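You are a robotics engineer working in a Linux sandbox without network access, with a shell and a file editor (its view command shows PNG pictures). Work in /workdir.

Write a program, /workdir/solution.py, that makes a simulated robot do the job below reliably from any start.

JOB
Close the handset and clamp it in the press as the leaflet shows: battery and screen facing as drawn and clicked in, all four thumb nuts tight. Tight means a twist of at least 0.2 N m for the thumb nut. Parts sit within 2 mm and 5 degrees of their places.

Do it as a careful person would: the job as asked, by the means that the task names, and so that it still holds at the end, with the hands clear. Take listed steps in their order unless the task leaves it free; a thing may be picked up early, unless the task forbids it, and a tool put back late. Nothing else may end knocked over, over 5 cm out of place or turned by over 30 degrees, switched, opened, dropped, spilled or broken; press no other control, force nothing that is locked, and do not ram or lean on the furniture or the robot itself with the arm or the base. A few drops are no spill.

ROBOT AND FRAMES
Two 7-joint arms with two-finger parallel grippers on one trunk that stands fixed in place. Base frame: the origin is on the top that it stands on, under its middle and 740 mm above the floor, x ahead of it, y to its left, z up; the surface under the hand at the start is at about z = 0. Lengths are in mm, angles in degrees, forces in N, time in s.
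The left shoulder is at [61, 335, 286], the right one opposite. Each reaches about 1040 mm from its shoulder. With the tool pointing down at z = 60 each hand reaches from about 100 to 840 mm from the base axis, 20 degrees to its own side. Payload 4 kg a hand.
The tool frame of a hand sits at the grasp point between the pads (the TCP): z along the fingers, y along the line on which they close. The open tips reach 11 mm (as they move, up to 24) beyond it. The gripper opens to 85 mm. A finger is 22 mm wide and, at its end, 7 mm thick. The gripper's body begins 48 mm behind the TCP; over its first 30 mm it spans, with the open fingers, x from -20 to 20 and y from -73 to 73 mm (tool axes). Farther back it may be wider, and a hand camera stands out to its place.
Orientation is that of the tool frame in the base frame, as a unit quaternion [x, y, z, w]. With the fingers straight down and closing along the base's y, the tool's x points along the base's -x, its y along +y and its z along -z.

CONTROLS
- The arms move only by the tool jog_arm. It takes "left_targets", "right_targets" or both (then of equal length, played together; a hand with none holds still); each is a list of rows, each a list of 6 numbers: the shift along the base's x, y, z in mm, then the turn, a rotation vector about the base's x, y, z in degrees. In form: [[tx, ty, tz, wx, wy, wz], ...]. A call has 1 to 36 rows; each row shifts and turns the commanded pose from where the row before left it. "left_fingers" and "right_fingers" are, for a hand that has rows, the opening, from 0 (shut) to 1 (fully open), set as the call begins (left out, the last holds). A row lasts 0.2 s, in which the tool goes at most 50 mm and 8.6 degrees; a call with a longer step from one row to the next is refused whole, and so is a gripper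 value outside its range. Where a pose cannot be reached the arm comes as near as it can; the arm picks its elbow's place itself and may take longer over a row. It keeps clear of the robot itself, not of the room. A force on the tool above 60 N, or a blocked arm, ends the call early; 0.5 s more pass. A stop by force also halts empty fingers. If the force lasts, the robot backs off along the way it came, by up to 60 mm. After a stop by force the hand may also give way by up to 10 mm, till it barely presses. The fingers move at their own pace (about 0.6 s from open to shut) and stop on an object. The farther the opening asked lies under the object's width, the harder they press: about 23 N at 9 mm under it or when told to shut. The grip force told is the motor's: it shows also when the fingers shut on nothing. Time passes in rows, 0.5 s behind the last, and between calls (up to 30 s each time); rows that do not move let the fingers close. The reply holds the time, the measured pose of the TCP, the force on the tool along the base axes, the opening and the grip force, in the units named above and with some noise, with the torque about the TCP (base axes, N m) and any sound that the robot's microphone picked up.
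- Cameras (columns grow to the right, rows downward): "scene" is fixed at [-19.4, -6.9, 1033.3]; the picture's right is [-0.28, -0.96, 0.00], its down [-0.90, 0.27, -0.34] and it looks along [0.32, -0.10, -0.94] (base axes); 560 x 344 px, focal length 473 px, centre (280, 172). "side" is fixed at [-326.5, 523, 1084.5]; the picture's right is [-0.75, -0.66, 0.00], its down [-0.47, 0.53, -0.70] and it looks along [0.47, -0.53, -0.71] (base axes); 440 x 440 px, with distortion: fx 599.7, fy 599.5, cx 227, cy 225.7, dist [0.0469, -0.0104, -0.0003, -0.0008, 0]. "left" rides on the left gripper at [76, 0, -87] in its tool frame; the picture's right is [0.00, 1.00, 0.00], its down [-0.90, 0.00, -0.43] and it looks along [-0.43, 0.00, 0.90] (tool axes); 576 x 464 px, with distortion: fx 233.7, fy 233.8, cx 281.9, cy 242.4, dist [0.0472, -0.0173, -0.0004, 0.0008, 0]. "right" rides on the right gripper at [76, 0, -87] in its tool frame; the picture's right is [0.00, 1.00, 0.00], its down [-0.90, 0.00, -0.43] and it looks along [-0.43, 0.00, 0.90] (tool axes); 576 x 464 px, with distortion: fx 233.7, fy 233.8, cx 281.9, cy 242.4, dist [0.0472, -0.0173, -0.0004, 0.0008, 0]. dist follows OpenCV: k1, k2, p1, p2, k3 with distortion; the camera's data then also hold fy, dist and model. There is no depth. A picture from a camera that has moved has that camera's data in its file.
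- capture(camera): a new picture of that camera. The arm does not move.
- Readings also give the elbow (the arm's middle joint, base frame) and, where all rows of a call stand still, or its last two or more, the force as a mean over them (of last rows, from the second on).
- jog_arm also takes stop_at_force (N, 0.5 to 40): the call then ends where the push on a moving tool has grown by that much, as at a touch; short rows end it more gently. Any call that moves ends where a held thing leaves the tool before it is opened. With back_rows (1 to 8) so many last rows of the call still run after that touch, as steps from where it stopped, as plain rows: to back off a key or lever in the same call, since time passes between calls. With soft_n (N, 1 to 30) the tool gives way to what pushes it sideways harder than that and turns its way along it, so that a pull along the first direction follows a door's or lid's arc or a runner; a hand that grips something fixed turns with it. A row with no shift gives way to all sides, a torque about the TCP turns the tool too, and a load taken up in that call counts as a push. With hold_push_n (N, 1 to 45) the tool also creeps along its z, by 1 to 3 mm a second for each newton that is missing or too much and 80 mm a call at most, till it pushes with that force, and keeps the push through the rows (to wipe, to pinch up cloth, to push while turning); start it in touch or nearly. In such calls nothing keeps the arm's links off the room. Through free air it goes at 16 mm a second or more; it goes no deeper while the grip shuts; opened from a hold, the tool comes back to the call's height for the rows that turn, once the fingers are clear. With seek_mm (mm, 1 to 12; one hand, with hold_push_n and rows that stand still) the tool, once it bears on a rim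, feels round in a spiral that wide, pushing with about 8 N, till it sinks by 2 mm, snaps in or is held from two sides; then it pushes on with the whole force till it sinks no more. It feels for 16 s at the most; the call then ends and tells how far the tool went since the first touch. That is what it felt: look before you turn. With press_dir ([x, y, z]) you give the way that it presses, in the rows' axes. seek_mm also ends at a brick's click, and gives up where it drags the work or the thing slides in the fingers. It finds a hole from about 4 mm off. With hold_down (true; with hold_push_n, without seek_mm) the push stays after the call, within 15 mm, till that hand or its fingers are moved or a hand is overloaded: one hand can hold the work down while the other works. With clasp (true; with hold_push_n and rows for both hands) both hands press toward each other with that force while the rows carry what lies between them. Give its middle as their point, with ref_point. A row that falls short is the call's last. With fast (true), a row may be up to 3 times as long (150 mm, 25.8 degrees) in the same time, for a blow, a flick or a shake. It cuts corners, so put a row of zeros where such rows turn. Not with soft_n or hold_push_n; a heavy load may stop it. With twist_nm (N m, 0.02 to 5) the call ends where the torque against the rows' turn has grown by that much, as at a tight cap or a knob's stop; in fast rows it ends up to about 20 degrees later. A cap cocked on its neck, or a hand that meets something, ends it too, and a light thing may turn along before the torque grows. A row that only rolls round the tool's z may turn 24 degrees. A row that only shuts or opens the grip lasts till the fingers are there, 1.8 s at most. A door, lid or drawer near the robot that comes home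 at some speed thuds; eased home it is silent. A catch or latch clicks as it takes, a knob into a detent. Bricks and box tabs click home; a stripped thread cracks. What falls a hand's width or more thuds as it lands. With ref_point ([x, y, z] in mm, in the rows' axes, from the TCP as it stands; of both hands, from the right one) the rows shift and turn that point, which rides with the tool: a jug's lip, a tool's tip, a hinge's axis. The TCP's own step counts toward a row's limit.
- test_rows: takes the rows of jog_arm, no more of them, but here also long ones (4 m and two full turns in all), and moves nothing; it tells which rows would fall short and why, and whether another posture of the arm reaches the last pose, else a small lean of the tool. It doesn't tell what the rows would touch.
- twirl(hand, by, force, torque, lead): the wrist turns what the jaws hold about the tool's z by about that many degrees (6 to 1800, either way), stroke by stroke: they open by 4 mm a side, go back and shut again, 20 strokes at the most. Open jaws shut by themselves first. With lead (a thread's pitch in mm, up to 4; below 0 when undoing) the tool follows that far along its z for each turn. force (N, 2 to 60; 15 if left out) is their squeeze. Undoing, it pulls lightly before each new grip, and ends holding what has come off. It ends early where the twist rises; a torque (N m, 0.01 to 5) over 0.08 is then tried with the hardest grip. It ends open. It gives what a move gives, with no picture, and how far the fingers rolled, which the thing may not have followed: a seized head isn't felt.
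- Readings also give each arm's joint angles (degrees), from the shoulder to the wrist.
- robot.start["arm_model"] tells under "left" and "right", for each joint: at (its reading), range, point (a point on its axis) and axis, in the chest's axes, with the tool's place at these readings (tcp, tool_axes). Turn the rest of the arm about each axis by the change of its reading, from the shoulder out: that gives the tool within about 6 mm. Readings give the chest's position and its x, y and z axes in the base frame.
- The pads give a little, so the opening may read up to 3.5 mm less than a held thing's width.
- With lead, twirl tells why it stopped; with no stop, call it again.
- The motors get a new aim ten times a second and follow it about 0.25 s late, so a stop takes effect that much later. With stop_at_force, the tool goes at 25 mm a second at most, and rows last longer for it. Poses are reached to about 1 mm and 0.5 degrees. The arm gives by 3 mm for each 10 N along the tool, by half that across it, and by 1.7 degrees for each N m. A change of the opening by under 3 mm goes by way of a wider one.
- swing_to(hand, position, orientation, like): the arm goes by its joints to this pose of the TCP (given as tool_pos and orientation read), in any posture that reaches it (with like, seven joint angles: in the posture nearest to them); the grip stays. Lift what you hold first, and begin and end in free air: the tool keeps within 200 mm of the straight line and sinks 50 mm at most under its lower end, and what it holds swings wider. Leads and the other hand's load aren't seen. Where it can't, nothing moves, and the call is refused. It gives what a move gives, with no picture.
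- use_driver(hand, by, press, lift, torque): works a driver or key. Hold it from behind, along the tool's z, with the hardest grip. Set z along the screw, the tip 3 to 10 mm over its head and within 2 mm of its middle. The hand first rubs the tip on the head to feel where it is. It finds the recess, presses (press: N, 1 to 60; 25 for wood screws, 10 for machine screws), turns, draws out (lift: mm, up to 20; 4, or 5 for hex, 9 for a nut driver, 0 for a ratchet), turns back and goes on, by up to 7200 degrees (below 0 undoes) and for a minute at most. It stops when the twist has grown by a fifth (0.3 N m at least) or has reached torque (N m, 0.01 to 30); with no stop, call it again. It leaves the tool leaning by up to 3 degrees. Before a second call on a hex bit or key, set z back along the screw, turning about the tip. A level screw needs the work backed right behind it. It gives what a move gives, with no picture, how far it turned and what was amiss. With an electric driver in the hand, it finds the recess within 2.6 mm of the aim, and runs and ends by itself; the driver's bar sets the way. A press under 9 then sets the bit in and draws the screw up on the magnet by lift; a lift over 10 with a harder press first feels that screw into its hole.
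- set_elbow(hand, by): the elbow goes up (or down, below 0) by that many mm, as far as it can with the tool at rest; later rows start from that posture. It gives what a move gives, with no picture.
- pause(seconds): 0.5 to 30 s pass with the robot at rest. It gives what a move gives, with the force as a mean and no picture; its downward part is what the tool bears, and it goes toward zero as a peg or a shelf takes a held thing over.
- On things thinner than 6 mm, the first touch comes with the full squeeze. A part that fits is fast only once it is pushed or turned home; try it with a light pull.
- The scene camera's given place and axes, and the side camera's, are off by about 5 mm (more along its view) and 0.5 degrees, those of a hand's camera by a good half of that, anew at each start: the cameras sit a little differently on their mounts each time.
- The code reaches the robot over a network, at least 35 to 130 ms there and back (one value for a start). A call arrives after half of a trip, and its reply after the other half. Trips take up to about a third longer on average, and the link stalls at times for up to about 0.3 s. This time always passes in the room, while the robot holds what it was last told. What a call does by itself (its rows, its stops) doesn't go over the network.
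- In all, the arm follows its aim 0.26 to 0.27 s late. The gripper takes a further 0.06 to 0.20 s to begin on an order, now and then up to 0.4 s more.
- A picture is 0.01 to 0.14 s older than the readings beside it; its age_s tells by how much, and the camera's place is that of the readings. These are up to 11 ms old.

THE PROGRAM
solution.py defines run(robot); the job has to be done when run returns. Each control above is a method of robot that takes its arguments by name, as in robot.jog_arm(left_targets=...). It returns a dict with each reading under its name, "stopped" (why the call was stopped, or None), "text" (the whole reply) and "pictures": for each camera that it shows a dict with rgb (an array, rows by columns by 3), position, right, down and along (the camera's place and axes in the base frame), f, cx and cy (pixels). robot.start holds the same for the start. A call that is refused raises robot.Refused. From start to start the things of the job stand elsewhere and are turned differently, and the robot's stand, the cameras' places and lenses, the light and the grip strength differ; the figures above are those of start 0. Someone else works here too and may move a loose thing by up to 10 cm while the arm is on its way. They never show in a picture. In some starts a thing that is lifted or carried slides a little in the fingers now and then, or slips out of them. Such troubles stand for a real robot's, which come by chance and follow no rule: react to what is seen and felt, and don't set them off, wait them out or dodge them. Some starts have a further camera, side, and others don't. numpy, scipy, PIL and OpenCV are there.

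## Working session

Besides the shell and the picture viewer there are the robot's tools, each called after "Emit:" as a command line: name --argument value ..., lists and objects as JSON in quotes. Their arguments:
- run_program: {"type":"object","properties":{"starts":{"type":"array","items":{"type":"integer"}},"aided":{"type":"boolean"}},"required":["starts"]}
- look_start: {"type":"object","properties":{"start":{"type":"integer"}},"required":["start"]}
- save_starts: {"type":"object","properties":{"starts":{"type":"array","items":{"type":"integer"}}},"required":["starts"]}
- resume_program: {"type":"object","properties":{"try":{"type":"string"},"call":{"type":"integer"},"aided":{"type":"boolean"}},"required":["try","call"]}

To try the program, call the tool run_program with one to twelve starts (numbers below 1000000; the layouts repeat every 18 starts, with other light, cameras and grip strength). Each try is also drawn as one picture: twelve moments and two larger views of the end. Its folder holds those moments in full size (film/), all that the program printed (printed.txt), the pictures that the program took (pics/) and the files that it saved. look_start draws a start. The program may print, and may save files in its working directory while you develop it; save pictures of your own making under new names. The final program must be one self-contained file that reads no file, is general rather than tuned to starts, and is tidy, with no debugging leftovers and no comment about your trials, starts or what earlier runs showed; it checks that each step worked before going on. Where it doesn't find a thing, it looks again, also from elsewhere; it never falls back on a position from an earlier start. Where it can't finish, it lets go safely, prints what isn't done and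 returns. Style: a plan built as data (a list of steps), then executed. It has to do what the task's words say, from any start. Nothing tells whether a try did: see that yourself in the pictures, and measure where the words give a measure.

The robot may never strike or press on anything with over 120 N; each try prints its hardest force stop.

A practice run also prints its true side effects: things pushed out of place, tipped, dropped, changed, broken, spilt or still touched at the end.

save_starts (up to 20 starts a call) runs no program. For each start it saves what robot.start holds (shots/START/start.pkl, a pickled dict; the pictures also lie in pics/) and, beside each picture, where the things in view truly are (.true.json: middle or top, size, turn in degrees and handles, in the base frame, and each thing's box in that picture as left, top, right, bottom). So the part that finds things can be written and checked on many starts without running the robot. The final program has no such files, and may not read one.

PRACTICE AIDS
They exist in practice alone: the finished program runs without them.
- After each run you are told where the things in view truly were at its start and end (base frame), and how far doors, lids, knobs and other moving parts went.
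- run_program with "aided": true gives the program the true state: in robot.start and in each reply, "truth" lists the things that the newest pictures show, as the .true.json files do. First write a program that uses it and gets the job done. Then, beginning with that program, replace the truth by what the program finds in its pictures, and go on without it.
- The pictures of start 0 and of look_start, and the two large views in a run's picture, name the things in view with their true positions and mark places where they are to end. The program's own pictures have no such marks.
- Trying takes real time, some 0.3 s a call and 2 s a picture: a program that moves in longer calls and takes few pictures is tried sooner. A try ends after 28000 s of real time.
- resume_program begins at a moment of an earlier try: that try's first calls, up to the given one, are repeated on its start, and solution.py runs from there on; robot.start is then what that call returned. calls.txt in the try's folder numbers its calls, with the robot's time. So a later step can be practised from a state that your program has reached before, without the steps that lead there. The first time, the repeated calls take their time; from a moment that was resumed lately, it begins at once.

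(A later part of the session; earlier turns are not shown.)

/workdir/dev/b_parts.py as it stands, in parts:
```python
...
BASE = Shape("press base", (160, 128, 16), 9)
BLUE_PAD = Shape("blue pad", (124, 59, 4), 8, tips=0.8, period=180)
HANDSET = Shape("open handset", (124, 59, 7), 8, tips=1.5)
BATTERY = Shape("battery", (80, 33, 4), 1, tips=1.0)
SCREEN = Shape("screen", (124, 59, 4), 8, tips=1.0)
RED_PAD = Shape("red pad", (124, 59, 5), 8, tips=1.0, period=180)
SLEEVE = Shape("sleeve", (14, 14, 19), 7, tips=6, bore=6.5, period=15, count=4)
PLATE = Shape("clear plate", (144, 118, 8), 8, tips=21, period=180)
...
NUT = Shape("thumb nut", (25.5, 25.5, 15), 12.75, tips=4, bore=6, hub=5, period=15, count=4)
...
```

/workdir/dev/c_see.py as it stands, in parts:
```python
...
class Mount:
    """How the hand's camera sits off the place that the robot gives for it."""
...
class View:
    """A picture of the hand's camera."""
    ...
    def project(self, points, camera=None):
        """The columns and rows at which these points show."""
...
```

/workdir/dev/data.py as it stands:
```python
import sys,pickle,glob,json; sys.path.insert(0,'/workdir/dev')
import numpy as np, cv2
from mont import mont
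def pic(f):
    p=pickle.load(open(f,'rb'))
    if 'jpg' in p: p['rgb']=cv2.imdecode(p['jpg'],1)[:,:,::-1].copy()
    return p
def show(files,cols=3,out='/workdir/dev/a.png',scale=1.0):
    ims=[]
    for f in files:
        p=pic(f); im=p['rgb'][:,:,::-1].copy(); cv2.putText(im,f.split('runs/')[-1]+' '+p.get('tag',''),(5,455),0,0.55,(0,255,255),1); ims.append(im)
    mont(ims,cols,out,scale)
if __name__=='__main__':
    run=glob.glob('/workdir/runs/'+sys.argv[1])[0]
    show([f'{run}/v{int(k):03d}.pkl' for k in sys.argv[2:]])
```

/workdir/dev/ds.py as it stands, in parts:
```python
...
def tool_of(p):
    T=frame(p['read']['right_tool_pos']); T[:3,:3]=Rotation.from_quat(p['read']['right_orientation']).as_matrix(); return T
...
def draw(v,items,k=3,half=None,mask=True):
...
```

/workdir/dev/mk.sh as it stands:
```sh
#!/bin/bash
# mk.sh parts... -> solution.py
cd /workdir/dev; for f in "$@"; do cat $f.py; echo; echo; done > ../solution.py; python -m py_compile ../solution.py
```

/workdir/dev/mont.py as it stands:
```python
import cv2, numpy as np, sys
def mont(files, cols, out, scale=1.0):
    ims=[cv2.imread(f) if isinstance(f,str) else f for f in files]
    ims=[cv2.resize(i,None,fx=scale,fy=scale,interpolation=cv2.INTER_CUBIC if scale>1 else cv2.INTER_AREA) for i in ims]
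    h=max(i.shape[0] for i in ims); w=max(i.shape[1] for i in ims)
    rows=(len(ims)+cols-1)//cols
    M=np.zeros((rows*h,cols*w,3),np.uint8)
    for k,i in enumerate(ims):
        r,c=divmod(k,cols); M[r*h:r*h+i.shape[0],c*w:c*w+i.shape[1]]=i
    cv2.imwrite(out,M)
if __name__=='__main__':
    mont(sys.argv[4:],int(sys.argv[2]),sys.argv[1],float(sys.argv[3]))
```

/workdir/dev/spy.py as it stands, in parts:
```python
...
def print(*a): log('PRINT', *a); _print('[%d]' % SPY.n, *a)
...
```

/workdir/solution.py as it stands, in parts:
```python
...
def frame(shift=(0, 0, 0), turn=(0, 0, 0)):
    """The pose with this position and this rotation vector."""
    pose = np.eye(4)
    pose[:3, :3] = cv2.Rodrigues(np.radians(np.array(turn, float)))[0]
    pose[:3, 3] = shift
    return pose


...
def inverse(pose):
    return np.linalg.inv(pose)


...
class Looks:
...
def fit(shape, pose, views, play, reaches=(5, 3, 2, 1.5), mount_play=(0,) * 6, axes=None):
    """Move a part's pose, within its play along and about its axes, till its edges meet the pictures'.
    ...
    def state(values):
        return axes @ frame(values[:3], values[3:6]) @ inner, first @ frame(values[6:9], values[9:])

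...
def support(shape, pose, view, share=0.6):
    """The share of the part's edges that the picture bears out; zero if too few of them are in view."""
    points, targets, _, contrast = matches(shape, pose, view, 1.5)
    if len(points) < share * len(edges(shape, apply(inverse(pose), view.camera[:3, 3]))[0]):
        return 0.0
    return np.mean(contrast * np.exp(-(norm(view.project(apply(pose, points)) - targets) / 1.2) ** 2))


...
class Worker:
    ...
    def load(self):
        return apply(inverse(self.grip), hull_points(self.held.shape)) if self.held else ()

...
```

Emit:
run_program --starts '[2,0,1,7]' --aided true

```text
start 2: the program crashed; ended at 0 s after 0 calls; force stops 0; side effects: none; picture: runs/014_start2/film.png
truly, at the start (base frame, mm): press base middle [345.0, -105.0, 25.0], turned -90.0 degrees; blue silicone pad middle [280.0, 15.0, 16.0], turned -90.0 degrees; red silicone pad middle [427.0, 105.0, 17.0], turned -90.0 degrees; open handset middle [427.0, 15.0, 17.0], turned -90.0 degrees; press plate middle [423.0, -290.0, 22.0], turned -90.0 degrees; stop sleeve middle [465.0, -101.0, 10.0], turned -85.0 degrees; stop sleeve middle [345.0, -384.0, 15.0], turned -23.0 degrees; stop sleeve middle [188.0, -134.0, 10.0], turned 162.0 degrees; stop sleeve middle [231.0, -89.0, 10.0], turned 86.0 degrees; long battery middle [353.0, 180.0, 16.0], turned -90.0 degrees; new screen middle [280.0, 105.0, 16.0], turned -90.0 degrees; thumb nut middle [152.0, -236.0, 8.0], turned 83.0 degrees; thumb nut middle [117.0, -103.0, 8.0], turned -161.0 degrees; thumb nut middle [185.0, -82.0, 8.0], turned 17.0 degrees; thumb nut middle [240.0, -293.0, 13.0], turned -108.0 degrees; leaflet middle [614.0, -105.0, 133.0], turned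 -90.0 degrees
truly, at the end (base frame, mm): press base middle [345.0, -105.0, 25.0], turned -90.0 degrees; blue silicone pad middle [280.0, 15.0, 16.0], turned -90.0 degrees; red silicone pad middle [427.0, 105.0, 17.0], turned -90.0 degrees; open handset middle [427.0, 15.0, 17.0], turned -90.0 degrees; press plate middle [423.0, -290.0, 22.0], turned -90.0 degrees; stop sleeve middle [465.0, -101.0, 10.0], turned -85.0 degrees; stop sleeve middle [345.0, -384.0, 15.0], turned -23.0 degrees; stop sleeve middle [188.0, -134.0, 10.0], turned 162.0 degrees; stop sleeve middle [231.0, -89.0, 10.0], turned 86.0 degrees; long battery middle [353.0, 180.0, 16.0], turned -90.0 degrees; new screen middle [280.0, 105.0, 16.0], turned -90.0 degrees; thumb nut middle [152.0, -236.0, 8.0], turned 83.0 degrees; thumb nut middle [117.0, -103.0, 8.0], turned -161.0 degrees; thumb nut middle [185.0, -82.0, 8.0], turned 17.0 degrees; thumb nut middle [240.0, -293.0, 13.0], turned -108.0 degrees; leaflet middle [614.0, -105.0, 133.0], turned -90.0 degrees
Traceback (most recent call last):
  File "solution.py", line 1270, in run
    try: _run(SPY)
         ~~~~^^^^^
  File "solution.py", line 1171, in run
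    while to_do and carry_out(worker, to_do[0]):
                    ~~~~~~~~~^^^^^^^^^^^^^^^^^^
  File "solution.py", line 1259, in carry_out
    log('=== %s  (call %d, t %.0f)' % (step.title, SPY.n, SPY.last['clock'])); SPY.worker = worker
    ~~~^^^^^^^^^^^^^^^^^^^^^^^^^^^^^^^^^^^^^^^^^^^^^^^^^^^^^^^^^^^^^^^^^^^^^^
  File "solution.py", line 1185, in log
    _log = _log or open('log.txt', 'w', buffering=1); print(*a, file=_log)
                                                      ~~~~~^^^^^^^^^^^^^^^
TypeError: print() got an unexpected keyword argument 'file'

During handling of the above exception, another exception occurred:

Traceback (most recent call last):
  File "solution.py", line 1271, in run
    except Exception: log(traceback.format_exc()); raise
                      ~~~^^^^^^^^^^^^^^^^^^^^^^^^
  File "solution.py", line 1185, in log
    _log = _log or open('log.txt', 'w', buffering=1); print(*a, file=_log)
                                                      ~~~~~^^^^^^^^^^^^^^^
TypeError: print() got an unexpected keyword argument 'file'

start 0: the program crashed; ended at 0 s after 0 calls; force stops 0; side effects: none; picture: runs/014_start0/film.png
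truly, at the start (base frame, mm): press base middle [345.0, -105.0, 25.0], turned -90.0 degrees; blue silicone pad middle [278.0, 20.0, 16.0], turned -87.0 degrees; red silicone pad middle [420.0, 118.0, 17.0], turned -87.0 degrees; open handset middle [425.0, 28.0, 17.0], turned -87.0 degrees; press plate middle [403.0, -300.0, 22.0], turned -99.0 degrees; stop sleeve middle [262.0, -195.0, 15.0], turned -117.0 degrees; stop sleeve middle [194.0, -283.0, 7.0], turned 82.0 degrees; stop sleeve middle [286.0, -304.0, 15.0], turned 47.0 degrees; stop sleeve middle [447.0, -417.0, 10.0], turned -161.0 degrees; long battery middle [342.0, 188.0, 16.0], turned -87.0 degrees; new screen middle [273.0, 110.0, 16.0], turned -87.0 degrees; thumb nut middle [225.0, -401.0, 13.0], turned 144.0 degrees; thumb nut middle [106.0, -137.0, 8.0], turned -44.0 degrees; thumb nut middle [169.0, -84.0, 8.0], turned 9.0 degrees; thumb nut middle [147.0, -311.0, 8.0], turned 63.0 degrees; leaflet middle [614.0, -105.0, 133.0], turned -90.0 degrees
truly, at the end (base frame, mm): press base middle [345.0, -105.0, 25.0], turned -90.0 degrees; blue silicone pad middle [278.0, 20.0, 16.0], turned -87.0 degrees; red silicone pad middle [420.0, 118.0, 17.0], turned -87.0 degrees; open handset middle [425.0, 28.0, 17.0], turned -87.0 degrees; press plate middle [403.0, -300.0, 22.0], turned -99.0 degrees; stop sleeve middle [262.0, -195.0, 15.0], turned -117.0 degrees; stop sleeve middle [194.0, -283.0, 7.0], turned 82.0 degrees; stop sleeve middle [286.0, -304.0, 15.0], turned 47.0 degrees; stop sleeve middle [447.0, -417.0, 10.0], turned -161.0 degrees; long battery middle [342.0, 188.0, 16.0], turned -87.0 degrees; new screen middle [273.0, 110.0, 16.0], turned -87.0 degrees; thumb nut middle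 [225.0, -401.0, 13.0], turned 144.0 degrees; thumb nut middle [106.0, -137.0, 8.0], turned -44.0 degrees; thumb nut middle [169.0, -84.0, 8.0], turned 9.0 degrees; thumb nut middle [147.0, -311.0, 8.0], turned 63.0 degrees; leaflet middle [614.0, -105.0, 133.0], turned -90.0 degrees
Traceback (most recent call last):
  File "solution.py", line 1270, in run
    try: _run(SPY)
         ~~~~^^^^^
  File "solution.py", line 1171, in run
    while to_do and carry_out(worker, to_do[0]):
                    ~~~~~~~~~^^^^^^^^^^^^^^^^^^
  File "solution.py", line 1259, in carry_out
    log('=== %s  (call %d, t %.0f)' % (step.title, SPY.n, SPY.last['clock'])); SPY.worker = worker
    ~~~^^^^^^^^^^^^^^^^^^^^^^^^^^^^^^^^^^^^^^^^^^^^^^^^^^^^^^^^^^^^^^^^^^^^^^
  File "solution.py", line 1185, in log
    _log = _log or open('log.txt', 'w', buffering=1); print(*a, file=_log)
                                                      ~~~~~^^^^^^^^^^^^^^^
TypeError: print() got an unexpected keyword argument 'file'

During handling of the above exception, another exception occurred:

Traceback (most recent call last):
  File "solution.py", line 1271, in run
    except Exception: log(traceback.format_exc()); raise
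                      ~~~^^^^^^^^^^^^^^^^^^^^^^^^
  File "solution.py", line 1185, in log
    _log = _log or open('log.txt', 'w', buffering=1); print(*a, file=_log)
                                                      ~~~~~^^^^^^^^^^^^^^^
TypeError: print() got an unexpected keyword argument 'file'

start 1: the program crashed; ended at 0 s after 0 calls; force stops 0; side effects: none; picture: runs/014_start1/film.png
truly, at the start (base frame, mm): press base middle [295.0, -155.0, 25.0], turned -90.0 degrees; blue silicone pad middle [140.0, -22.0, 16.0], turned -89.0 degrees; red silicone pad middle [285.0, 70.0, 17.0], turned -89.0 degrees; open handset middle [287.0, -20.0, 17.0], turned -89.0 degrees; press plate middle [357.0, -336.0, 22.0], turned -109.0 degrees; stop sleeve middle [129.0, -162.0, 10.0], turned 15.0 degrees; stop sleeve middle [221.0, -403.0, 15.0], turned 93.0 degrees; stop sleeve middle [3.0, -433.0, 10.0], turned -37.0 degrees; stop sleeve middle [80.0, -445.0, 10.0], turned -30.0 degrees; long battery middle [210.0, 144.0, 16.0], turned -89.0 degrees; new screen middle [138.0, 68.0, 16.0], turned -89.0 degrees; thumb nut middle [196.0, -306.0, 13.0], turned 46.0 degrees; thumb nut middle [119.0, -200.0, 8.0], turned 176.0 degrees; thumb nut middle [417.0, -179.0, 8.0], turned -142.0 degrees; thumb nut middle [364.0, -465.0, 8.0], turned 108.0 degrees; leaflet middle [564.0, -155.0, 133.0], turned -90.0 degrees
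truly, at the end (base frame, mm): press base middle [295.0, -155.0, 25.0], turned -90.0 degrees; blue silicone pad middle [140.0, -22.0, 16.0], turned -89.0 degrees; red silicone pad middle [285.0, 70.0, 17.0], turned -89.0 degrees; open handset middle [287.0, -20.0, 17.0], turned -89.0 degrees; press plate middle [357.0, -336.0, 22.0], turned -109.0 degrees; stop sleeve middle [129.0, -162.0, 10.0], turned 15.0 degrees; stop sleeve middle [221.0, -403.0, 15.0], turned 93.0 degrees; stop sleeve middle [3.0, -433.0, 10.0], turned -37.0 degrees; stop sleeve middle [80.0, -445.0, 10.0], turned -30.0 degrees; long battery middle [210.0, 144.0, 16.0], turned -89.0 degrees; new screen middle [138.0, 68.0, 16.0], turned -89.0 degrees; thumb nut middle [196.0, -306.0, 13.0], turned 46.0 degrees; thumb nut middle [119.0, -200.0, 8.0], turned 176.0 degrees; thumb nut middle [417.0, -179.0, 8.0], turned -142.0 degrees; thumb nut middle [364.0, -465.0, 8.0], turned 108.0 degrees; leaflet middle [564.0, -155.0, 133.0], turned -90.0 degrees
Traceback (most recent call last):
  File "solution.py", line 1270, in run
    try: _run(SPY)
         ~~~~^^^^^
  File "solution.py", line 1171, in run
    while to_do and carry_out(worker, to_do[0]):
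                    ~~~~~~~~~^^^^^^^^^^^^^^^^^^
  File "solution.py", line 1259, in carry_out
    log('=== %s  (call %d, t %.0f)' % (step.title, SPY.n, SPY.last['clock'])); SPY.worker = worker
    ~~~^^^^^^^^^^^^^^^^^^^^^^^^^^^^^^^^^^^^^^^^^^^^^^^^^^^^^^^^^^^^^^^^^^^^^^
  File "solution.py", line 1185, in log
    _log = _log or open('log.txt', 'w', buffering=1); print(*a, file=_log)
                                                      ~~~~~^^^^^^^^^^^^^^^
TypeError: print() got an unexpected keyword argument 'file'

During handling of the above exception, another exception occurred:

Traceback (most recent call last):
  File "solution.py", line 1271, in run
    except Exception: log(traceback.format_exc()); raise
                      ~~~^^^^^^^^^^^^^^^^^^^^^^^^
  File "solution.py", line 1185, in log
    _log = _log or open('log.txt', 'w', buffering=1); print(*a, file=_log)
                                                      ~~~~~^^^^^^^^^^^^^^^
TypeError: print() got an unexpected keyword argument 'file'

start 7: the program crashed; ended at 0 s after 0 calls; force stops 0; side effects: none; picture: runs/014_start7/film.png
truly, at the start (base frame, mm): press base middle [345.0, -405.0, 25.0], turned -90.0 degrees; blue silicone pad middle [266.0, -274.0, 16.0], turned -89.0 degrees; red silicone pad middle [412.0, -183.0, 17.0], turned -89.0 degrees; open handset middle [413.0, -273.0, 17.0], turned -89.0 degrees; press plate middle [423.0, -590.0, 22.0], turned -90.0 degrees; stop sleeve middle [465.0, -383.0, 10.0], turned 91.0 degrees; stop sleeve middle [149.0, -615.0, 10.0], turned 27.0 degrees; stop sleeve middle [179.0, -344.0, 10.0], turned -5.0 degrees; stop sleeve middle [392.0, -683.0, 15.0], turned 116.0 degrees; long battery middle [337.0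, -109.0, 16.0], turned -89.0 degrees; new screen middle [265.0, -184.0, 16.0], turned -89.0 degrees; thumb nut middle [86.0, -688.0, 8.0], turned -174.0 degrees; thumb nut middle [222.0, -673.0, 13.0], turned 114.0 degrees; thumb nut middle [293.0, -560.0, 13.0], turned 94.0 degrees; thumb nut middle [177.0, -459.0, 8.0], turned 25.0 degrees; red scrap tray middle [365.0, 20.0, 15.0], turned -90.0 degrees
truly, at the end (base frame, mm): press base middle [345.0, -405.0, 25.0], turned -90.0 degrees; blue silicone pad middle [266.0, -274.0, 16.0], turned -89.0 degrees; red silicone pad middle [412.0, -183.0, 17.0], turned -89.0 degrees; open handset middle [413.0, -273.0, 17.0], turned -89.0 degrees; press plate middle [423.0, -590.0, 22.0], turned -90.0 degrees; stop sleeve middle [465.0, -383.0, 10.0], turned 91.0 degrees; stop sleeve middle [149.0, -615.0, 10.0], turned 27.0 degrees; stop sleeve middle [179.0, -344.0, 10.0], turned -5.0 degrees; stop sleeve middle [392.0, -683.0, 15.0], turned 116.0 degrees; long battery middle [337.0, -109.0, 16.0], turned -89.0 degrees; new screen middle [265.0, -184.0, 16.0], turned -89.0 degrees; thumb nut middle [86.0, -688.0, 8.0], turned -174.0 degrees; thumb nut middle [222.0, -673.0, 13.0], turned 114.0 degrees; thumb nut middle [293.0, -560.0, 13.0], turned 94.0 degrees; thumb nut middle [177.0, -459.0, 8.0], turned 25.0 degrees; red scrap tray middle [365.0, 20.0, 15.0], turned -90.0 degrees
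Traceback (most recent call last):
  File "solution.py", line 1270, in run
    try: _run(SPY)
         ~~~~^^^^^
  File "solution.py", line 1171, in run
    while to_do and carry_out(worker, to_do[0]):
                    ~~~~~~~~~^^^^^^^^^^^^^^^^^^
  File "solution.py", line 1259, in carry_out
    log('=== %s  (call %d, t %.0f)' % (step.title, SPY.n, SPY.last['clock'])); SPY.worker = worker
    ~~~^^^^^^^^^^^^^^^^^^^^^^^^^^^^^^^^^^^^^^^^^^^^^^^^^^^^^^^^^^^^^^^^^^^^^^
  File "solution.py", line 1185, in log
    _log = _log or open('log.txt', 'w', buffering=1); print(*a, file=_log)
                                                      ~~~~~^^^^^^^^^^^^^^^
TypeError: print() got an unexpected keyword argument 'file'

During handling of the above exception, another exception occurred:

Traceback (most recent call last):
  File "solution.py", line 1271, in run
    except Exception: log(traceback.format_exc()); raise
                      ~~~^^^^^^^^^^^^^^^^^^^^^^^^
  File "solution.py", line 1185, in log
    _log = _log or open('log.txt', 'w', buffering=1); print(*a, file=_log)
                                                      ~~~~~^^^^^^^^^^^^^^^
TypeError: print() got an unexpected keyword argument 'file'
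```

```bash
cd /workdir/dev; sed -i "s/buffering=1); print(\*a, file=_log)/buffering=1); _log.write(' '.join(map(str, a)) + '\\\\n')/" dbg.py; grep -n "_log" dbg.py; ./mk.sh a_core b_parts c_see d_job dbg truth spy
```

```text
6:_log = None
8:    global _log
9:    _log = _log or open('log.txt', 'w', buffering=1); _log.write(' '.join(map(str, a)) + '\n')
```

Emit:
run_program --starts '[2]' --aided true

```text
start 2: the program ran to its end; ended at 982 s after 521 calls; force stops 0; side effects: none; picture: runs/015_start2/film.png
truly, at the start (base frame, mm): press base middle [345.0, -105.0, 25.0], turned -90.0 degrees; blue silicone pad middle [280.0, 15.0, 16.0], turned -90.0 degrees; red silicone pad middle [427.0, 105.0, 17.0], turned -90.0 degrees; open handset middle [427.0, 15.0, 17.0], turned -90.0 degrees; press plate middle [423.0, -290.0, 22.0], turned -90.0 degrees; stop sleeve middle [465.0, -101.0, 10.0], turned -85.0 degrees; stop sleeve middle [345.0, -384.0, 15.0], turned -23.0 degrees; stop sleeve middle [188.0, -134.0, 10.0], turned 162.0 degrees; stop sleeve middle [231.0, -89.0, 10.0], turned 86.0 degrees; long battery middle [353.0, 180.0, 16.0], turned -90.0 degrees; new screen middle [280.0, 105.0, 16.0], turned -90.0 degrees; thumb nut middle [152.0, -236.0, 8.0], turned 83.0 degrees; thumb nut middle [117.0, -103.0, 8.0], turned -161.0 degrees; thumb nut middle [185.0, -82.0, 8.0], turned 17.0 degrees; thumb nut middle [240.0, -293.0, 13.0], turned -108.0 degrees; leaflet middle [614.0, -105.0, 133.0], turned -90.0 degrees
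truly, at the end (base frame, mm): press base middle [345.0, -105.0, 25.0], turned -90.0 degrees; blue silicone pad middle [345.0, -105.0, 18.0], turned -90.0 degrees; red silicone pad middle [427.0, 105.0, 17.0], turned -90.0 degrees; open handset middle [345.0, -104.0, 23.0], turned -90.0 degrees; press plate middle [423.0, -290.0, 22.0], turned -90.0 degrees; stop sleeve middle [465.0, -101.0, 10.0], turned -85.0 degrees; stop sleeve middle [345.0, -384.0, 15.0], turned -23.0 degrees; stop sleeve middle [188.0, -134.0, 10.0], turned 162.0 degrees; stop sleeve middle [231.0, -89.0, 10.0], turned 86.0 degrees; long battery middle [341.0, -113.0, 25.0], turned -90.0 degrees; new screen middle [280.0, 105.0, 16.0], turned -90.0 degrees; thumb nut middle [152.0, -236.0, 8.0], turned 83.0 degrees; thumb nut middle [117.0, -103.0, 8.0], turned -161.0 degrees; thumb nut middle [185.0, -82.0, 8.0], turned 17.0 degrees; thumb nut middle [240.0, -293.0, 13.0], turned -108.0 degrees; grey cloth tray middle [350.0, -640.0, 15.0], turned -90.0 degrees
[129] click the battery in: the battery did not click in
[206] click the battery in: no battery is to be seen within reach
[283] click the battery in: no battery is to be seen within reach
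[362] click the battery in: no battery is to be seen within reach
[443] click the battery in: no battery is to be seen within reach
[519] click the battery in: no battery is to be seen within reach
[521] Not done: click the battery in; click the screen in; lay the red pad on the screen; put sleeve 1 on its stud; put sleeve 2 on its stud; put sleeve 3 on its stud; put sleeve 4 on its stud; lay the clear plate on; screw on nut 1; screw on nut 2; screw on nut 3; screw on nut 4; tighten nut 1; tighten nut 2; tighten nut 3; tighten nut 4
```

```bash
cd /workdir; awk '/#130 /{exit} {print}' runs/015_start2/log.txt | sed -E 's/ J\[[^]]*\] E\[[^]]*\]//' | grep -v "pause\|capture" | cut -c1-200 | sed -n '1,200p' | awk '/=== lay the blue/{f=1} f||/^@/{print}'
```

```text
@ find_press at [ 344.7 -105.     8. ] slope 0.0 err [-0.3  0.   0. ] yaw 0.1 ttilt 0 mount [ 1.2 -1.  -0.6  0.3  0.1  0.3] sup [np.float64(0.96), np.float64(0.95), np.float64(0.94), np.float64(0.93),
@ survey 
@    blue pad [279.4  15.2  16. ] slope 0 score 0.95 n10
@    open handset [426.6  15.1  17.5] slope 0 score 0.81 n7
@    battery [352.5 180.6  16. ] slope 0 score 0.67 n3
@    screen [279.3 105.1  16. ] slope 0 score 0.93 n4
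@    red pad [426.6 105.4  16.5] slope 0 score 0.96 n4
@    clear plate [ 422.9 -290.     9. ] slope 0 score 0.96 n5
@    thumb nut [ 239.5 -293.5   12.5] slope 0 score 0.76 n8
@    thumb nut [183.6 -81.7   7.5] slope 0 score 0.69 n11
@    thumb nut [ 151.4 -235.7    7.5] slope 0 score 0.52 n9
@    thumb nut [ 116.  -103.6    7.5] slope 0 score 0.46 n5
@    sleeve [ 464.6 -101.1    9.5] slope 0 score 0.87 n11
@    sleeve [230.3 -88.9   9.5] slope 0 score 0.77 n13
@    sleeve [ 344.8 -383.9   14.5] slope 0 score 0.77 n6
@    sleeve [ 186.8 -134.9    9.5] slope 0 score 0.74 n9 cpu 35.0
=== lay the blue pad on the base  (call 51, t 70)
  #52 jog_a targ=13 fing=71 t104/99 [280.5, 14.3, 84.5] h0.5 tilt0.3 gap71.2 F[ 0  0 -1] Tz0.01 
@ confirm blue pad at [279.2  14.8  16. ] slope 0.0 err [-0.8 -0.2  0. ] yaw 0.1 ttilt 0 cpu 0.2
  #55 jog_a targ=1 t106/101 [279.4, 14.0, 59.7] h-0.1 tilt0.1 gap71.2 F[1 0 0] Tz0.03 
  #56 jog_a targ=6 stop=6 t108/102 [278.6, 15.9, 32.9] h-0.1 tilt0.3 gap71.2 F[0 0 0] Tz-0.02 
  #57 jog_a targ=1 t109/102 [279.2, 14.6, 34.0] h-0.1 tilt0.4 gap71.2 F[-1  0  1] Tz-0.01 
  #58 jog_a targ=1 t110/102 [279.1, 14.7, 34.0] h0.5 tilt0.2 gap71.2 F[ 0 -1  0] Tz-0.01 
  #59 jog_a targ=1 t111/103 [279.1, 14.7, 34.1] h0.0 tilt0.1 gap71.2 F[-1  0  0] Tz0.03 
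  #60 jog_a targ=1 fing=50 t112/104 [279.1, 13.8, 34.0] h-0.1 tilt0.2 gap58.9 F[0 0 0] Tz-0.04 
  #61 jog_a targ=2 t114/105 [278.3, 17.1, 80.5] h-0.1 tilt0.3 gap58.9 F[ 0  0 -1] Tz0.00 
@ pick  cpu 0.3
  #62 jog_a targ=4 t116/106 [345.9, -104.8, 91.1] h0.5 tilt0.4 gap58.9 F[ 0 -1  0] Tz-0.03 
@ gauge blue pad change [-0.1  0.4 -0.3 -0.2 -0.5 -0.1] at [ 345.7 -105.2   73.2] slope 0.7 err [-0.3 -0.2  1.2] yaw -0.4 ttilt 2 cpu 0.0
  #65 jog_a targ=1 t118/108 [344.2, -105.2, 56.1] h-0.1 tilt0.5 gap58.9 F[0 0 0] Tz0.04 
  #66 jog_a targ=1 t118/109 [345.6, -105.2, 54.4] h-0.1 tilt0.5 gap58.9 F[0 1 0] Tz0.01 
  #67 jog_a targ=1 t119/109 [344.2, -104.4, 55.3] h-0.1 tilt1.1 gap58.9 F[0 0 0] Tz0.00 
  #68 jog_a targ=1 t120/110 [344.4, -105.0, 55.3] h0.2 tilt0.3 gap58.9 F[0 0 0] Tz0.01 
@ bring  cpu 0.4
  #69 jog_a targ=8 stop=7 t121/111 [344.4, -105.4, 49.6] h0.2 tilt0.2 gap58.9 F[0 1 1] Tz-0.07 stopped in row 4 (right hand): the force on the tool changed by as much as was asked; the commanded pose 
@ lower short 13.9 cpu 0.0
  #70 jog_a targ=3 hold=5 seek=4 pres=[0, 0, -1] t125/114 [344.6, -105.0, 36.1] h0.3 tilt1.0 gap58.9 F[0 0 1] Tz0.01 the right tool went since the first touch: [-0.2, -0.1, -13.0] | stopped in row 3 (
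  #71 jog_a targ=2 stop=7 t126/115 [344.5, -105.0, 36.1] h0.3 tilt1.0 gap58.9 F[0 0 1] Tz0.01 stopped in row 2 (right hand): the force on the tool changed by as much as was asked; the commanded pose n
@ lower short 0.4 cpu 0.0
  #72 jog_a targ=1 fing=67 t128/116 [344.5, -105.0, 36.1] h0.3 tilt1.0 gap66.9 F[0 0 0] Tz0.00 
  #73 jog_a targ=2 t129/116 [344.1, -105.6, 84.8] h0.3 tilt1.1 gap66.9 F[ 0 -1  0] Tz0.03 
@   measure score 0.68 err [-0.2 -0.3  0.   0.   0.   0.3]
@ inspect blue pad off [-0.2 -0.3  0.   0.   0.   0.3] at [ 344.6 -105.3   18. ] slope 0.0 err [-0.4 -0.3  0. ] yaw 0.4 ttilt 0 cpu 0.0
=== lay the open handset on the pad  (call 75, t 130)
  #76 jog_a targ=4 fing=71 t132/119 [427.7, 12.6, 81.8] h0.3 tilt0.2 gap70.7 F[-1  0  1] Tz-0.02 
@ confirm open handset at [426.5  14.8  17.5] slope 0.0 err [-0.5 -0.2  0. ] yaw 0.0 ttilt 0 cpu 0.3
  #79 jog_a targ=1 t134/121 [425.9, 16.5, 58.4] h-0.3 tilt0.1 gap70.7 F[ 0  0 -1] Tz-0.02 
  #80 jog_a targ=5 stop=6 t136/121 [426.8, 15.5, 36.8] h0.2 tilt0.0 gap70.7 F[0 0 1] Tz-0.05 
  #81 jog_a targ=1 t137/122 [426.3, 14.8, 35.4] h0.2 tilt0.0 gap70.7 F[ 1 -1 -1] Tz0.01 
  #82 jog_a targ=1 t138/122 [426.8, 14.8, 34.3] h-0.1 tilt0.3 gap70.7 F[-1  0  1] Tz-0.02 
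  #83 jog_a targ=1 t138/123 [426.4, 15.2, 34.7] h0.0 tilt0.2 gap70.7 F[0 1 0] Tz-0.01 
  #84 jog_a targ=1 fing=50 t140/123 [426.8, 15.0, 35.1] h-0.1 tilt0.3 gap58.9 F[0 0 1] Tz0.00 
  #85 jog_a targ=2 t141/124 [425.3, 14.2, 82.4] h-0.1 tilt0.3 gap58.9 F[0 0 0] Tz0.01 
@ pick  cpu 0.4
  #86 jog_a targ=4 t142/125 [343.4, -105.8, 95.1] h0.3 tilt0.3 gap58.9 F[0 0 0] Tz-0.01 
@ gauge open handset change [-0.2  0.3  0.2 -0.  -0.4 -0.2] at [ 343.2 -106.2   77.5] slope 0.2 err [-0.8 -0.2  0. ] yaw 0.5 ttilt 0 cpu 0.0
  #89 jog_a targ=1 t144/127 [345.6, -105.2, 54.0] h-0.1 tilt0.2 gap58.9 F[0 0 0] Tz-0.02 
  #90 jog_a targ=1 t145/128 [345.0, -102.9, 57.8] h0.1 tilt0.6 gap58.9 F[-1 -1 -1] Tz-0.02 
  #91 jog_a targ=1 t146/128 [345.2, -105.2, 56.6] h0.0 tilt0.6 gap58.9 F[0 0 0] Tz0.01 
  #92 jog_a targ=1 t147/129 [344.9, -104.0, 57.6] h0.0 tilt0.3 gap58.9 F[0 0 0] Tz0.02 
@ bring  cpu 0.4
  #93 jog_a targ=7 stop=7 t148/130 [345.8, -103.9, 51.5] h0.0 tilt0.3 gap58.9 F[-1  0 -1] Tz0.01 stopped in row 4 (right hand): the force on the tool changed by as much as was asked; the commanded pos
@ lower short 10.6 cpu 0.0
  #94 jog_a targ=3 hold=5 seek=4 pres=[0, 0, -1] t155/135 [345.2, -104.9, 40.8] h-0.1 tilt1.4 gap58.9 F[0 0 1] Tz-0.02 the right tool went since the first touch: [-0.7, -1.0, -11.0] | stopped in row 3
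  #95 jog_a targ=2 stop=7 t156/136 [345.2, -104.9, 40.8] h-0.2 tilt1.4 gap58.9 F[0 0 1] Tz-0.02 stopped in row 2 (right hand): the force on the tool changed by as much as was asked; the commanded pose
@ lower short -0.1 cpu 0.0
  #96 jog_a targ=1 fing=67 t157/137 [345.2, -104.9, 40.7] h-0.2 tilt1.4 gap67.1 F[0 0 0] Tz0.01 
  #97 jog_a targ=2 t159/138 [344.2, -105.4, 88.0] h-0.2 tilt1.4 gap67.1 F[0 0 0] Tz0.01 
@   measure score 0.66 err [-0.5 -0.5  0.   0.   0.  -0.4]
@ inspect open handset off [-0.5 -0.5  0.   0.   0.  -0.4] at [ 344.2 -105.5   23.5] slope 0.0 err [-0.8 -0.5  0. ] yaw -0.2 ttilt 0 cpu 0.0
=== click the battery in  (call 99, t 160)
  #100 jog_a targ=8 fing=45 t162/140 [352.8, 179.9, 85.7] h0.1 tilt0.2 gap45.2 F[0 0 0] Tz-0.02 
@ confirm battery at [353.1 180.1  16. ] slope 0.0 err [0.1 0.1 0. ] yaw 0.0 ttilt 0 cpu 0.1
  #103 jog_a targ=1 t164/142 [352.8, 181.4, 65.0] h0.2 tilt0.3 gap45.2 F[0 0 0] Tz0.04 
  #104 jog_a targ=6 stop=6 t166/142 [353.9, 180.9, 37.0] h-0.1 tilt0.0 gap45.2 F[ 0  1 -1] Tz-0.03 
  #105 jog_a targ=1 t167/143 [353.0, 179.7, 38.2] h-0.1 tilt0.1 gap45.2 F[ 0  0 -1] Tz0.00 
  #106 jog_a targ=1 fing=24 t168/144 [352.9, 179.7, 38.1] h-0.1 tilt0.1 gap32.9 F[0 0 1] Tz-0.01 
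  #107 jog_a targ=2 t170/145 [353.1, 180.3, 87.2] h-0.1 tilt0.2 gap32.9 F[0 0 0] Tz0.00 
@ pick  cpu 0.2
  #108 jog_a targ=8 t172/146 [339.3, -113.6, 101.6] h-0.1 tilt0.2 gap32.9 F[0 0 0] Tz0.00 
@ gauge battery change [-1.2  0.1  0.2 -0.   0.1 -0. ] at [ 338.2 -113.5   78.6] slope 0.5 err [-0.8 -0.5 -0.4] yaw -0.1 ttilt 1 cpu 0.0
  #111 jog_a targ=2 t174/148 [343.4, -111.8, 58.8] h-0.1 tilt0.2 gap32.9 F[-1 -1  0] Tz-0.01 
  #112 jog_a targ=1 t175/149 [341.2, -112.1, 60.1] h-0.1 tilt0.2 gap32.9 F[0 0 0] Tz-0.03 
  #113 jog_a targ=1 t176/149 [341.5, -113.4, 60.2] h-0.1 tilt0.2 gap32.9 F[-1  0  0] Tz-0.02 
  #114 jog_a targ=1 t176/150 [341.3, -112.2, 60.2] h-0.6 tilt0.2 gap32.9 F[1 0 0] Tz0.00 
@ bring  cpu 0.2
  #115 jog_a targ=7 stop=7 t178/151 [341.5, -112.3, 49.2] h-0.7 tilt0.1 gap32.9 F[ 0 -1  2] Tz-0.01 stopped in row 7 (right hand): the force on the tool changed by as much as was asked; the commanded 
@ lower short 3.3 cpu 0.0
  #116 jog_a targ=1 fing=41 t180/152 [341.4, -111.1, 49.4] h-0.7 tilt0.1 gap40.9 F[ 0  0 -1] Tz-0.01 
  #117 jog_a targ=2 t181/152 [341.5, -112.0, 97.9] h-0.6 tilt0.0 gap40.9 F[ 0  0 -1] Tz0.00 
@   measure score 0.36 err [-0.9 -0.8  0.   0.   0.   0.4]
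@ inspect battery off [-0.9 -0.8  0.   0.   0.   0.4] at [ 339.5 -113.3   23.4] slope 0.0 err [-1.5 -2.3 -1.6] yaw 0.1 ttilt 2 cpu 0.0
  #120 jog_a targ=1 fing=0 t183/154 [339.5, -112.4, 57.3] h-0.7 tilt0.2 gap0.1 F[0 0 1] Tz-0.02 
  #121 jog_a targ=13 stop=14 t186/156 [339.2, -112.5, 50.4] h-0.6 tilt0.2 gap0.1 F[1 0 3] Tz-0.02 stopped in row 13 (right hand): the force on the tool changed by as much as was asked; the commanded p
@ lower short 4.0 cpu 0.0
  #122 jog_a targ=1 t187/157 [339.2, -113.9, 55.8] h-0.7 tilt0.2 gap0.1 F[-1  1  0] Tz-0.01 
  #123 jog_a targ=1 fing=0 t187/157 [364.0, -113.5, 58.8] h-0.7 tilt0.1 gap0.1 F[1 1 0] Tz-0.04 
  #124 jog_a targ=14 stop=14 t191/159 [363.9, -113.3, 50.4] h-0.6 tilt0.2 gap0.1 F[-1 -1  2] Tz-0.01 stopped in row 14 (right hand): the force on the tool changed by as much as was asked; the commande
@ lower short 4.0 cpu 0.0
  #125 jog_a targ=1 t192/159 [364.1, -113.3, 56.5] h-0.6 tilt0.4 gap0.1 F[0 1 0] Tz0.00 
  #126 jog_a targ=2 fing=0 t192/160 [316.1, -113.8, 56.4] h-0.7 tilt0.3 gap0.1 F[0 0 0] Tz0.00 
  #127 jog_a targ=12 stop=14 t196/162 [315.5, -113.2, 50.3] h-0.7 tilt0.3 gap0.1 F[-1 -1  3] Tz0.01 stopped in row 12 (right hand): the force on the tool changed by as much as was asked; the commanded
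@ lower short 3.9 cpu 0.0
  #128 jog_a targ=1 t196/163 [315.3, -113.5, 56.8] h-0.7 tilt0.4 gap0.1 F[ 0  0 -1] Tz0.04 
  #129 jog_a targ=2 t197/164 [315.6, -112.2, 98.2] h-0.7 tilt0.3 gap0.1 F[0 0 0] Tz-0.03 
PRINT click the battery in: the battery did not click in
```

```bash
cd /workdir/dev; grep capture ../runs/015_start2/log.txt | sed -n 15,28p; cat > vw.py <<'E'
from ds import *
SH={s.name:s for s in (BASE,BLUE_PAD,HANDSET,BATTERY,SCREEN,RED_PAD,SLEEVE,PLATE,NUT)}
def rv(run,k):
    f=glob.glob(f'/workdir/runs/{run}/v{k:03d}.pkl')[0]; p=pic(f); m=Mount(); m.error=p['state']['mount']
    v=View(p,tool_of(p),p['read']['right_finger_gap'],m); v.tag=p['tag']; v.truth=p['truth']; v.state=p['state']; return v
def crop(v,point,half=110,k=3,items=()):
    im=draw(v,list(items),k,None,False); c=np.clip((v.project(np.array(point,float))*k).astype(int),half*k,np.array(im.shape[1::-1])-half*k)
    return im[c[1]-half*k:c[1]+half*k,c[0]-half*k:c[0]+half*k].copy()
E
python - <<'E'
from vw import *
a=rv('015_start2',19); b=rv('015_start2',22)
for k in (19,21,22,23,24,25,26,27,28,29,30,31):
    v=rv('015_start2',k); print(k,v.tag,[(t['name'],t['centre'],t['tilt'],t['yaw'],t['foot_top_z']) for t in v.truth if t['name'] in('long battery','open handset')])
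cv2.imwrite('a.png',np.hstack([crop(a,(345,-105,25),110,3),crop(b,(345,-105,25),110,3)]))
E
```

```text
  #48 capture v014 survey 
  #51 capture v015 survey 
  #54 capture v016 confirm blue pad
  #64 capture v017 gauge blue pad
  #75 capture v018 inspect blue pad
  #78 capture v019 confirm open handset
  #88 capture v020 gauge open handset
  #99 capture v021 inspect open handset
  #102 capture v022 confirm battery
  #110 capture v023 gauge battery
  #119 capture v024 inspect battery
  #134 capture v025 survey 
  #137 capture v026 survey 
  #140 capture v027 survey 
19 confirm open handset [('open handset', [427.0, 15.0, 17.0], 0, -90.0, [14.0, 21.0]), ('long battery', [353.0, 180.0, 16.0], 0, -90.0, [14.0, 18.0])]
21 inspect open handset [('open handset', [345.0, -105.0, 23.0], 0, -90.0, [20.0, 27.0]), ('long battery', [353.0, 180.0, 16.0], 0, -90.0, [14.0, 18.0])]
22 confirm battery [('open handset', [345.0, -105.0, 23.0], 0, -90.0, [20.0, 27.0]), ('long battery', [353.0, 180.0, 16.0], 0, -90.0, [14.0, 18.0])]
23 gauge battery [('open handset', [345.0, -105.0, 23.0], 0, -90.0, [20.0, 27.0]), ('long battery', [339.0, -113.0, 79.0], 1, -90.0, [77.0, 81.0])]
24 inspect battery [('open handset', [345.0, -105.0, 23.0], 0, -90.0, [20.0, 27.0]), ('long battery', [341.0, -111.0, 25.0], 2, -90.0, [23.0, 28.0])]
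25 survey  [('open handset', [345.0, -104.0, 23.0], 0, -90.0, [20.0, 27.0]), ('long battery', [341.0, -113.0, 25.0], 0, -90.0, [23.0, 27.0])]
26 survey  [('open handset', [345.0, -104.0, 23.0], 0, -90.0, [20.0, 27.0]), ('long battery', [341.0, -113.0, 25.0], 0, -90.0, [23.0, 27.0])]
27 survey  [('open handset', [345.0, -104.0, 23.0], 0, -90.0, [20.0, 27.0]), ('long battery', [341.0, -113.0, 25.0], 0, -90.0, [23.0, 27.0])]
28 survey  [('open handset', [345.0, -104.0, 23.0], 0, -90.0, [20.0, 27.0]), ('long battery', [341.0, -113.0, 25.0], 0, -90.0, [23.0, 27.0])]
29 survey  [('open handset', [345.0, -104.0, 23.0], 0, -90.0, [20.0, 27.0]), ('long battery', [341.0, -113.0, 25.0], 0, -90.0, [23.0, 27.0])]
30 survey  [('open handset', [345.0, -104.0, 23.0], 0, -90.0, [20.0, 27.0]), ('long battery', [341.0, -113.0, 25.0], 0, -90.0, [23.0, 27.0])]
31 survey  [('open handset', [345.0, -104.0, 23.0], 0, -90.0, [20.0, 27.0]), ('long battery', [341.0, -113.0, 25.0], 0, -90.0, [23.0, 27.0])]
```

View /workdir/dev/a.png

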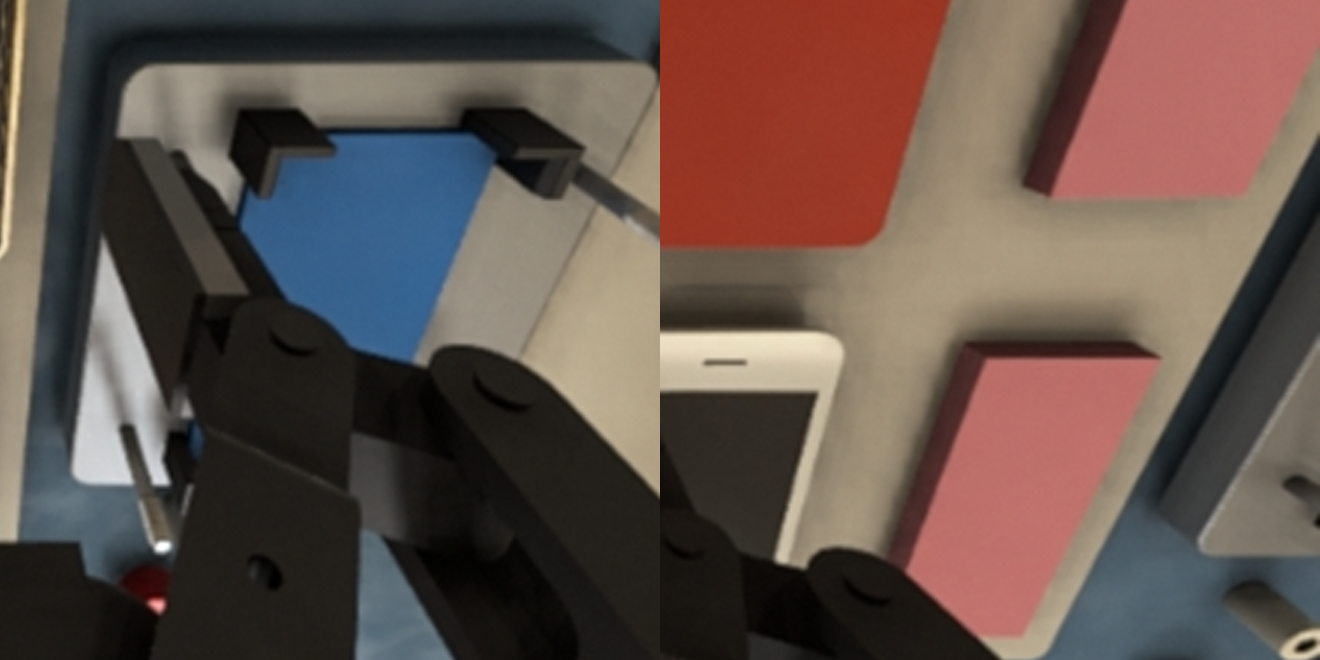

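```bash
cd /workdir/dev; python - <<'E'
from vw import *
V=[rv('015_start2',k) for k in (21,24)]
cv2.imwrite('a.png',np.hstack([crop(v,(350,-105,25),110,3) for v in V]))
E
sed -n 1,12p ../runs/007_start2/solution.py >/dev/null; grep -n "bat\|push" ../runs/007_start2/solution.py | tail -12 | cut -c1-220
```

```text
97:    for nm,src,w,clr,dst,zb in [('blue',(280,15),59,0.7,(345,-105),16),('hand',(427,15),59,1.5,(345,-105),20),('bat',(353,180),33,1.5,(345-5.8,-113),22),('scr',(280,105),59,1.0,(345,-105),25)]:
104:        if nm in('bat','scr'):
107:                x.z(x.pos(h)[2]-20,step=1.5,stop_at_force=f); x.p(f'push{f}'); print('  tip z',x.pos(h)[2]-24)
109:            x.z(75); x.to([385,-105,None],fingers=85); x.snap(h,nm+'_pushed')
```

View /workdir/dev/a.png

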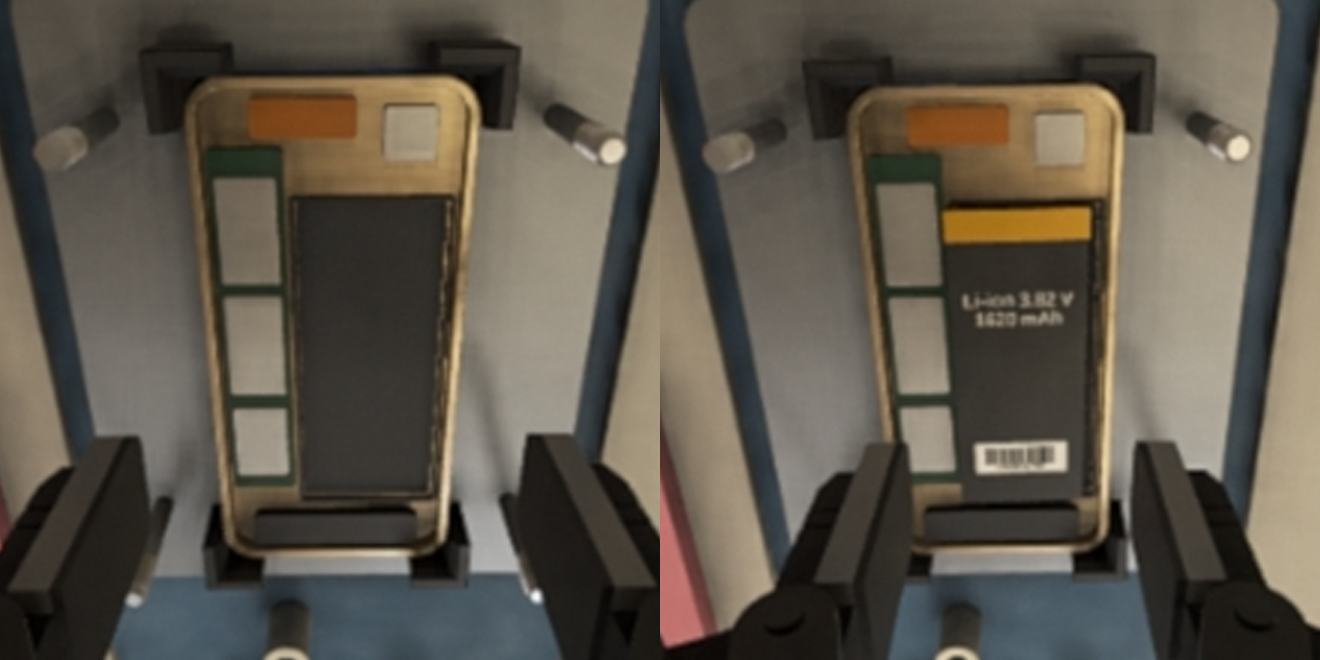

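```bash
cd /workdir/dev; ls ../runs/007_start2; sed -n 95,112p ../runs/007_start2/solution.py | cut -c1-250; python - <<'E'
from vw import *
out=[]
for n in ('bat_placed','bat_pushed'):
    for f in glob.glob(f'/workdir/runs/007_start2/{n}*.pkl'):
        p=pickle.load(open(f,'rb')); m=Mount(); m.error=rv('015_start2',21).state['mount']
        T=p_=frame(p['position']); tool=np.eye(4); cam=np.eye(4); cam[:3,:3]=np.transpose([p['right'],p['down'],p['along']]); cam[:3,3]=p['position']
        v0=rv('015_start2',21); tool=cam@inverse(v0.given)@v0.tool
        v=View(p,tool,85,m)
        h=fit(HANDSET,frame((345,-105,23.5)),[v],(3,3,0,0,0,3)); 
        for z in (23.4,24.9):
            b=fit(BATTERY,frame((340,-112.5,z)),[v],(3,3,0,0,0,3)); print(n,h[:3,3],z,(inverse(h)@b)[:3,3],support(BATTERY,b,v))
        out.append(crop(v,(350,-105,25),110,3))
cv2.imwrite('a.png',np.hstack(out))
E
```

```text
bat_held.pkl
bat_held.png
bat_over.pkl
bat_over.png
bat_placed.pkl
bat_placed.png
bat_pushed.pkl
bat_pushed.png
blue_held.pkl
blue_held.png
blue_over.pkl
blue_over.png
blue_placed.pkl
blue_placed.png
calls.txt
film.png
hand_held.pkl
hand_held.png
hand_over.pkl
hand_over.png
hand_placed.pkl
hand_placed.png
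printed.txt
scr_held.pkl
scr_held.png
scr_over.pkl
scr_over.png
scr_placed.pkl
scr_placed.png
scr_pushed.pkl
scr_pushed.png
solution.py
    x.swing('left',[300,480,300],ori(20))
    x.swing(h,[345,-105,150],ori())
    for nm,src,w,clr,dst,zb in [('blue',(280,15),59,0.7,(345,-105),16),('hand',(427,15),59,1.5,(345,-105),20),('bat',(353,180),33,1.5,(345-5.8,-113),22),('scr',(280,105),59,1.0,(345,-105),25)]:
        zp=14+D(w)+clr
        x.to([*src,80],ori(),fingers=w+12); x.z(zp+8); x.fine(src); x.z(zp,step=5); x.p(nm+' at')
        x.grip(w-9); x.p('grip'); x.z(zp+45); x.p('lift'); x.snap(h,nm+'_held')
        x.to([*dst,None]); x.snap(h,nm+'_over'); x.z(zp-14+34); x.fine(dst); x.p('over')
        x.z(zp-14+zb-3,step=2,stop_at_force=4); x.p('down'); print('  bottom z',x.pos(h)[2]-zp+14)
        x.grip(w+7); x.p('open'); x.z(75); x.to([385,-105,None]); x.snap(h,nm+'_placed')
        if nm in('bat','scr'):
            x.to([*dst,60],fingers=0); 
            for f in (3,8,15,25):
                x.z(x.pos(h)[2]-20,step=1.5,stop_at_force=f); x.p(f'push{f}'); print('  tip z',x.pos(h)[2]-24)
                x.z(x.pos(h)[2]+2)
            x.z(75); x.to([385,-105,None],fingers=85); x.snap(h,nm+'_pushed')
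bat_placed [ 345.12 -105.48   23.5 ] 23.4 [-6.01 -6.94 -0.1 ] 0.6473168676350852
bat_placed [ 345.12 -105.48   23.5 ] 24.9 [-6.02 -7.01  1.4 ] 0.6079424792439574
bat_pushed [ 344.84 -105.17   23.5 ] 23.4 [-3.72 -6.96 -0.1 ] 0.5314742766879816
bat_pushed [ 344.84 -105.17   23.5 ] 24.9 [-3.68 -7.05  1.4 ] 0.6088927599631114
```

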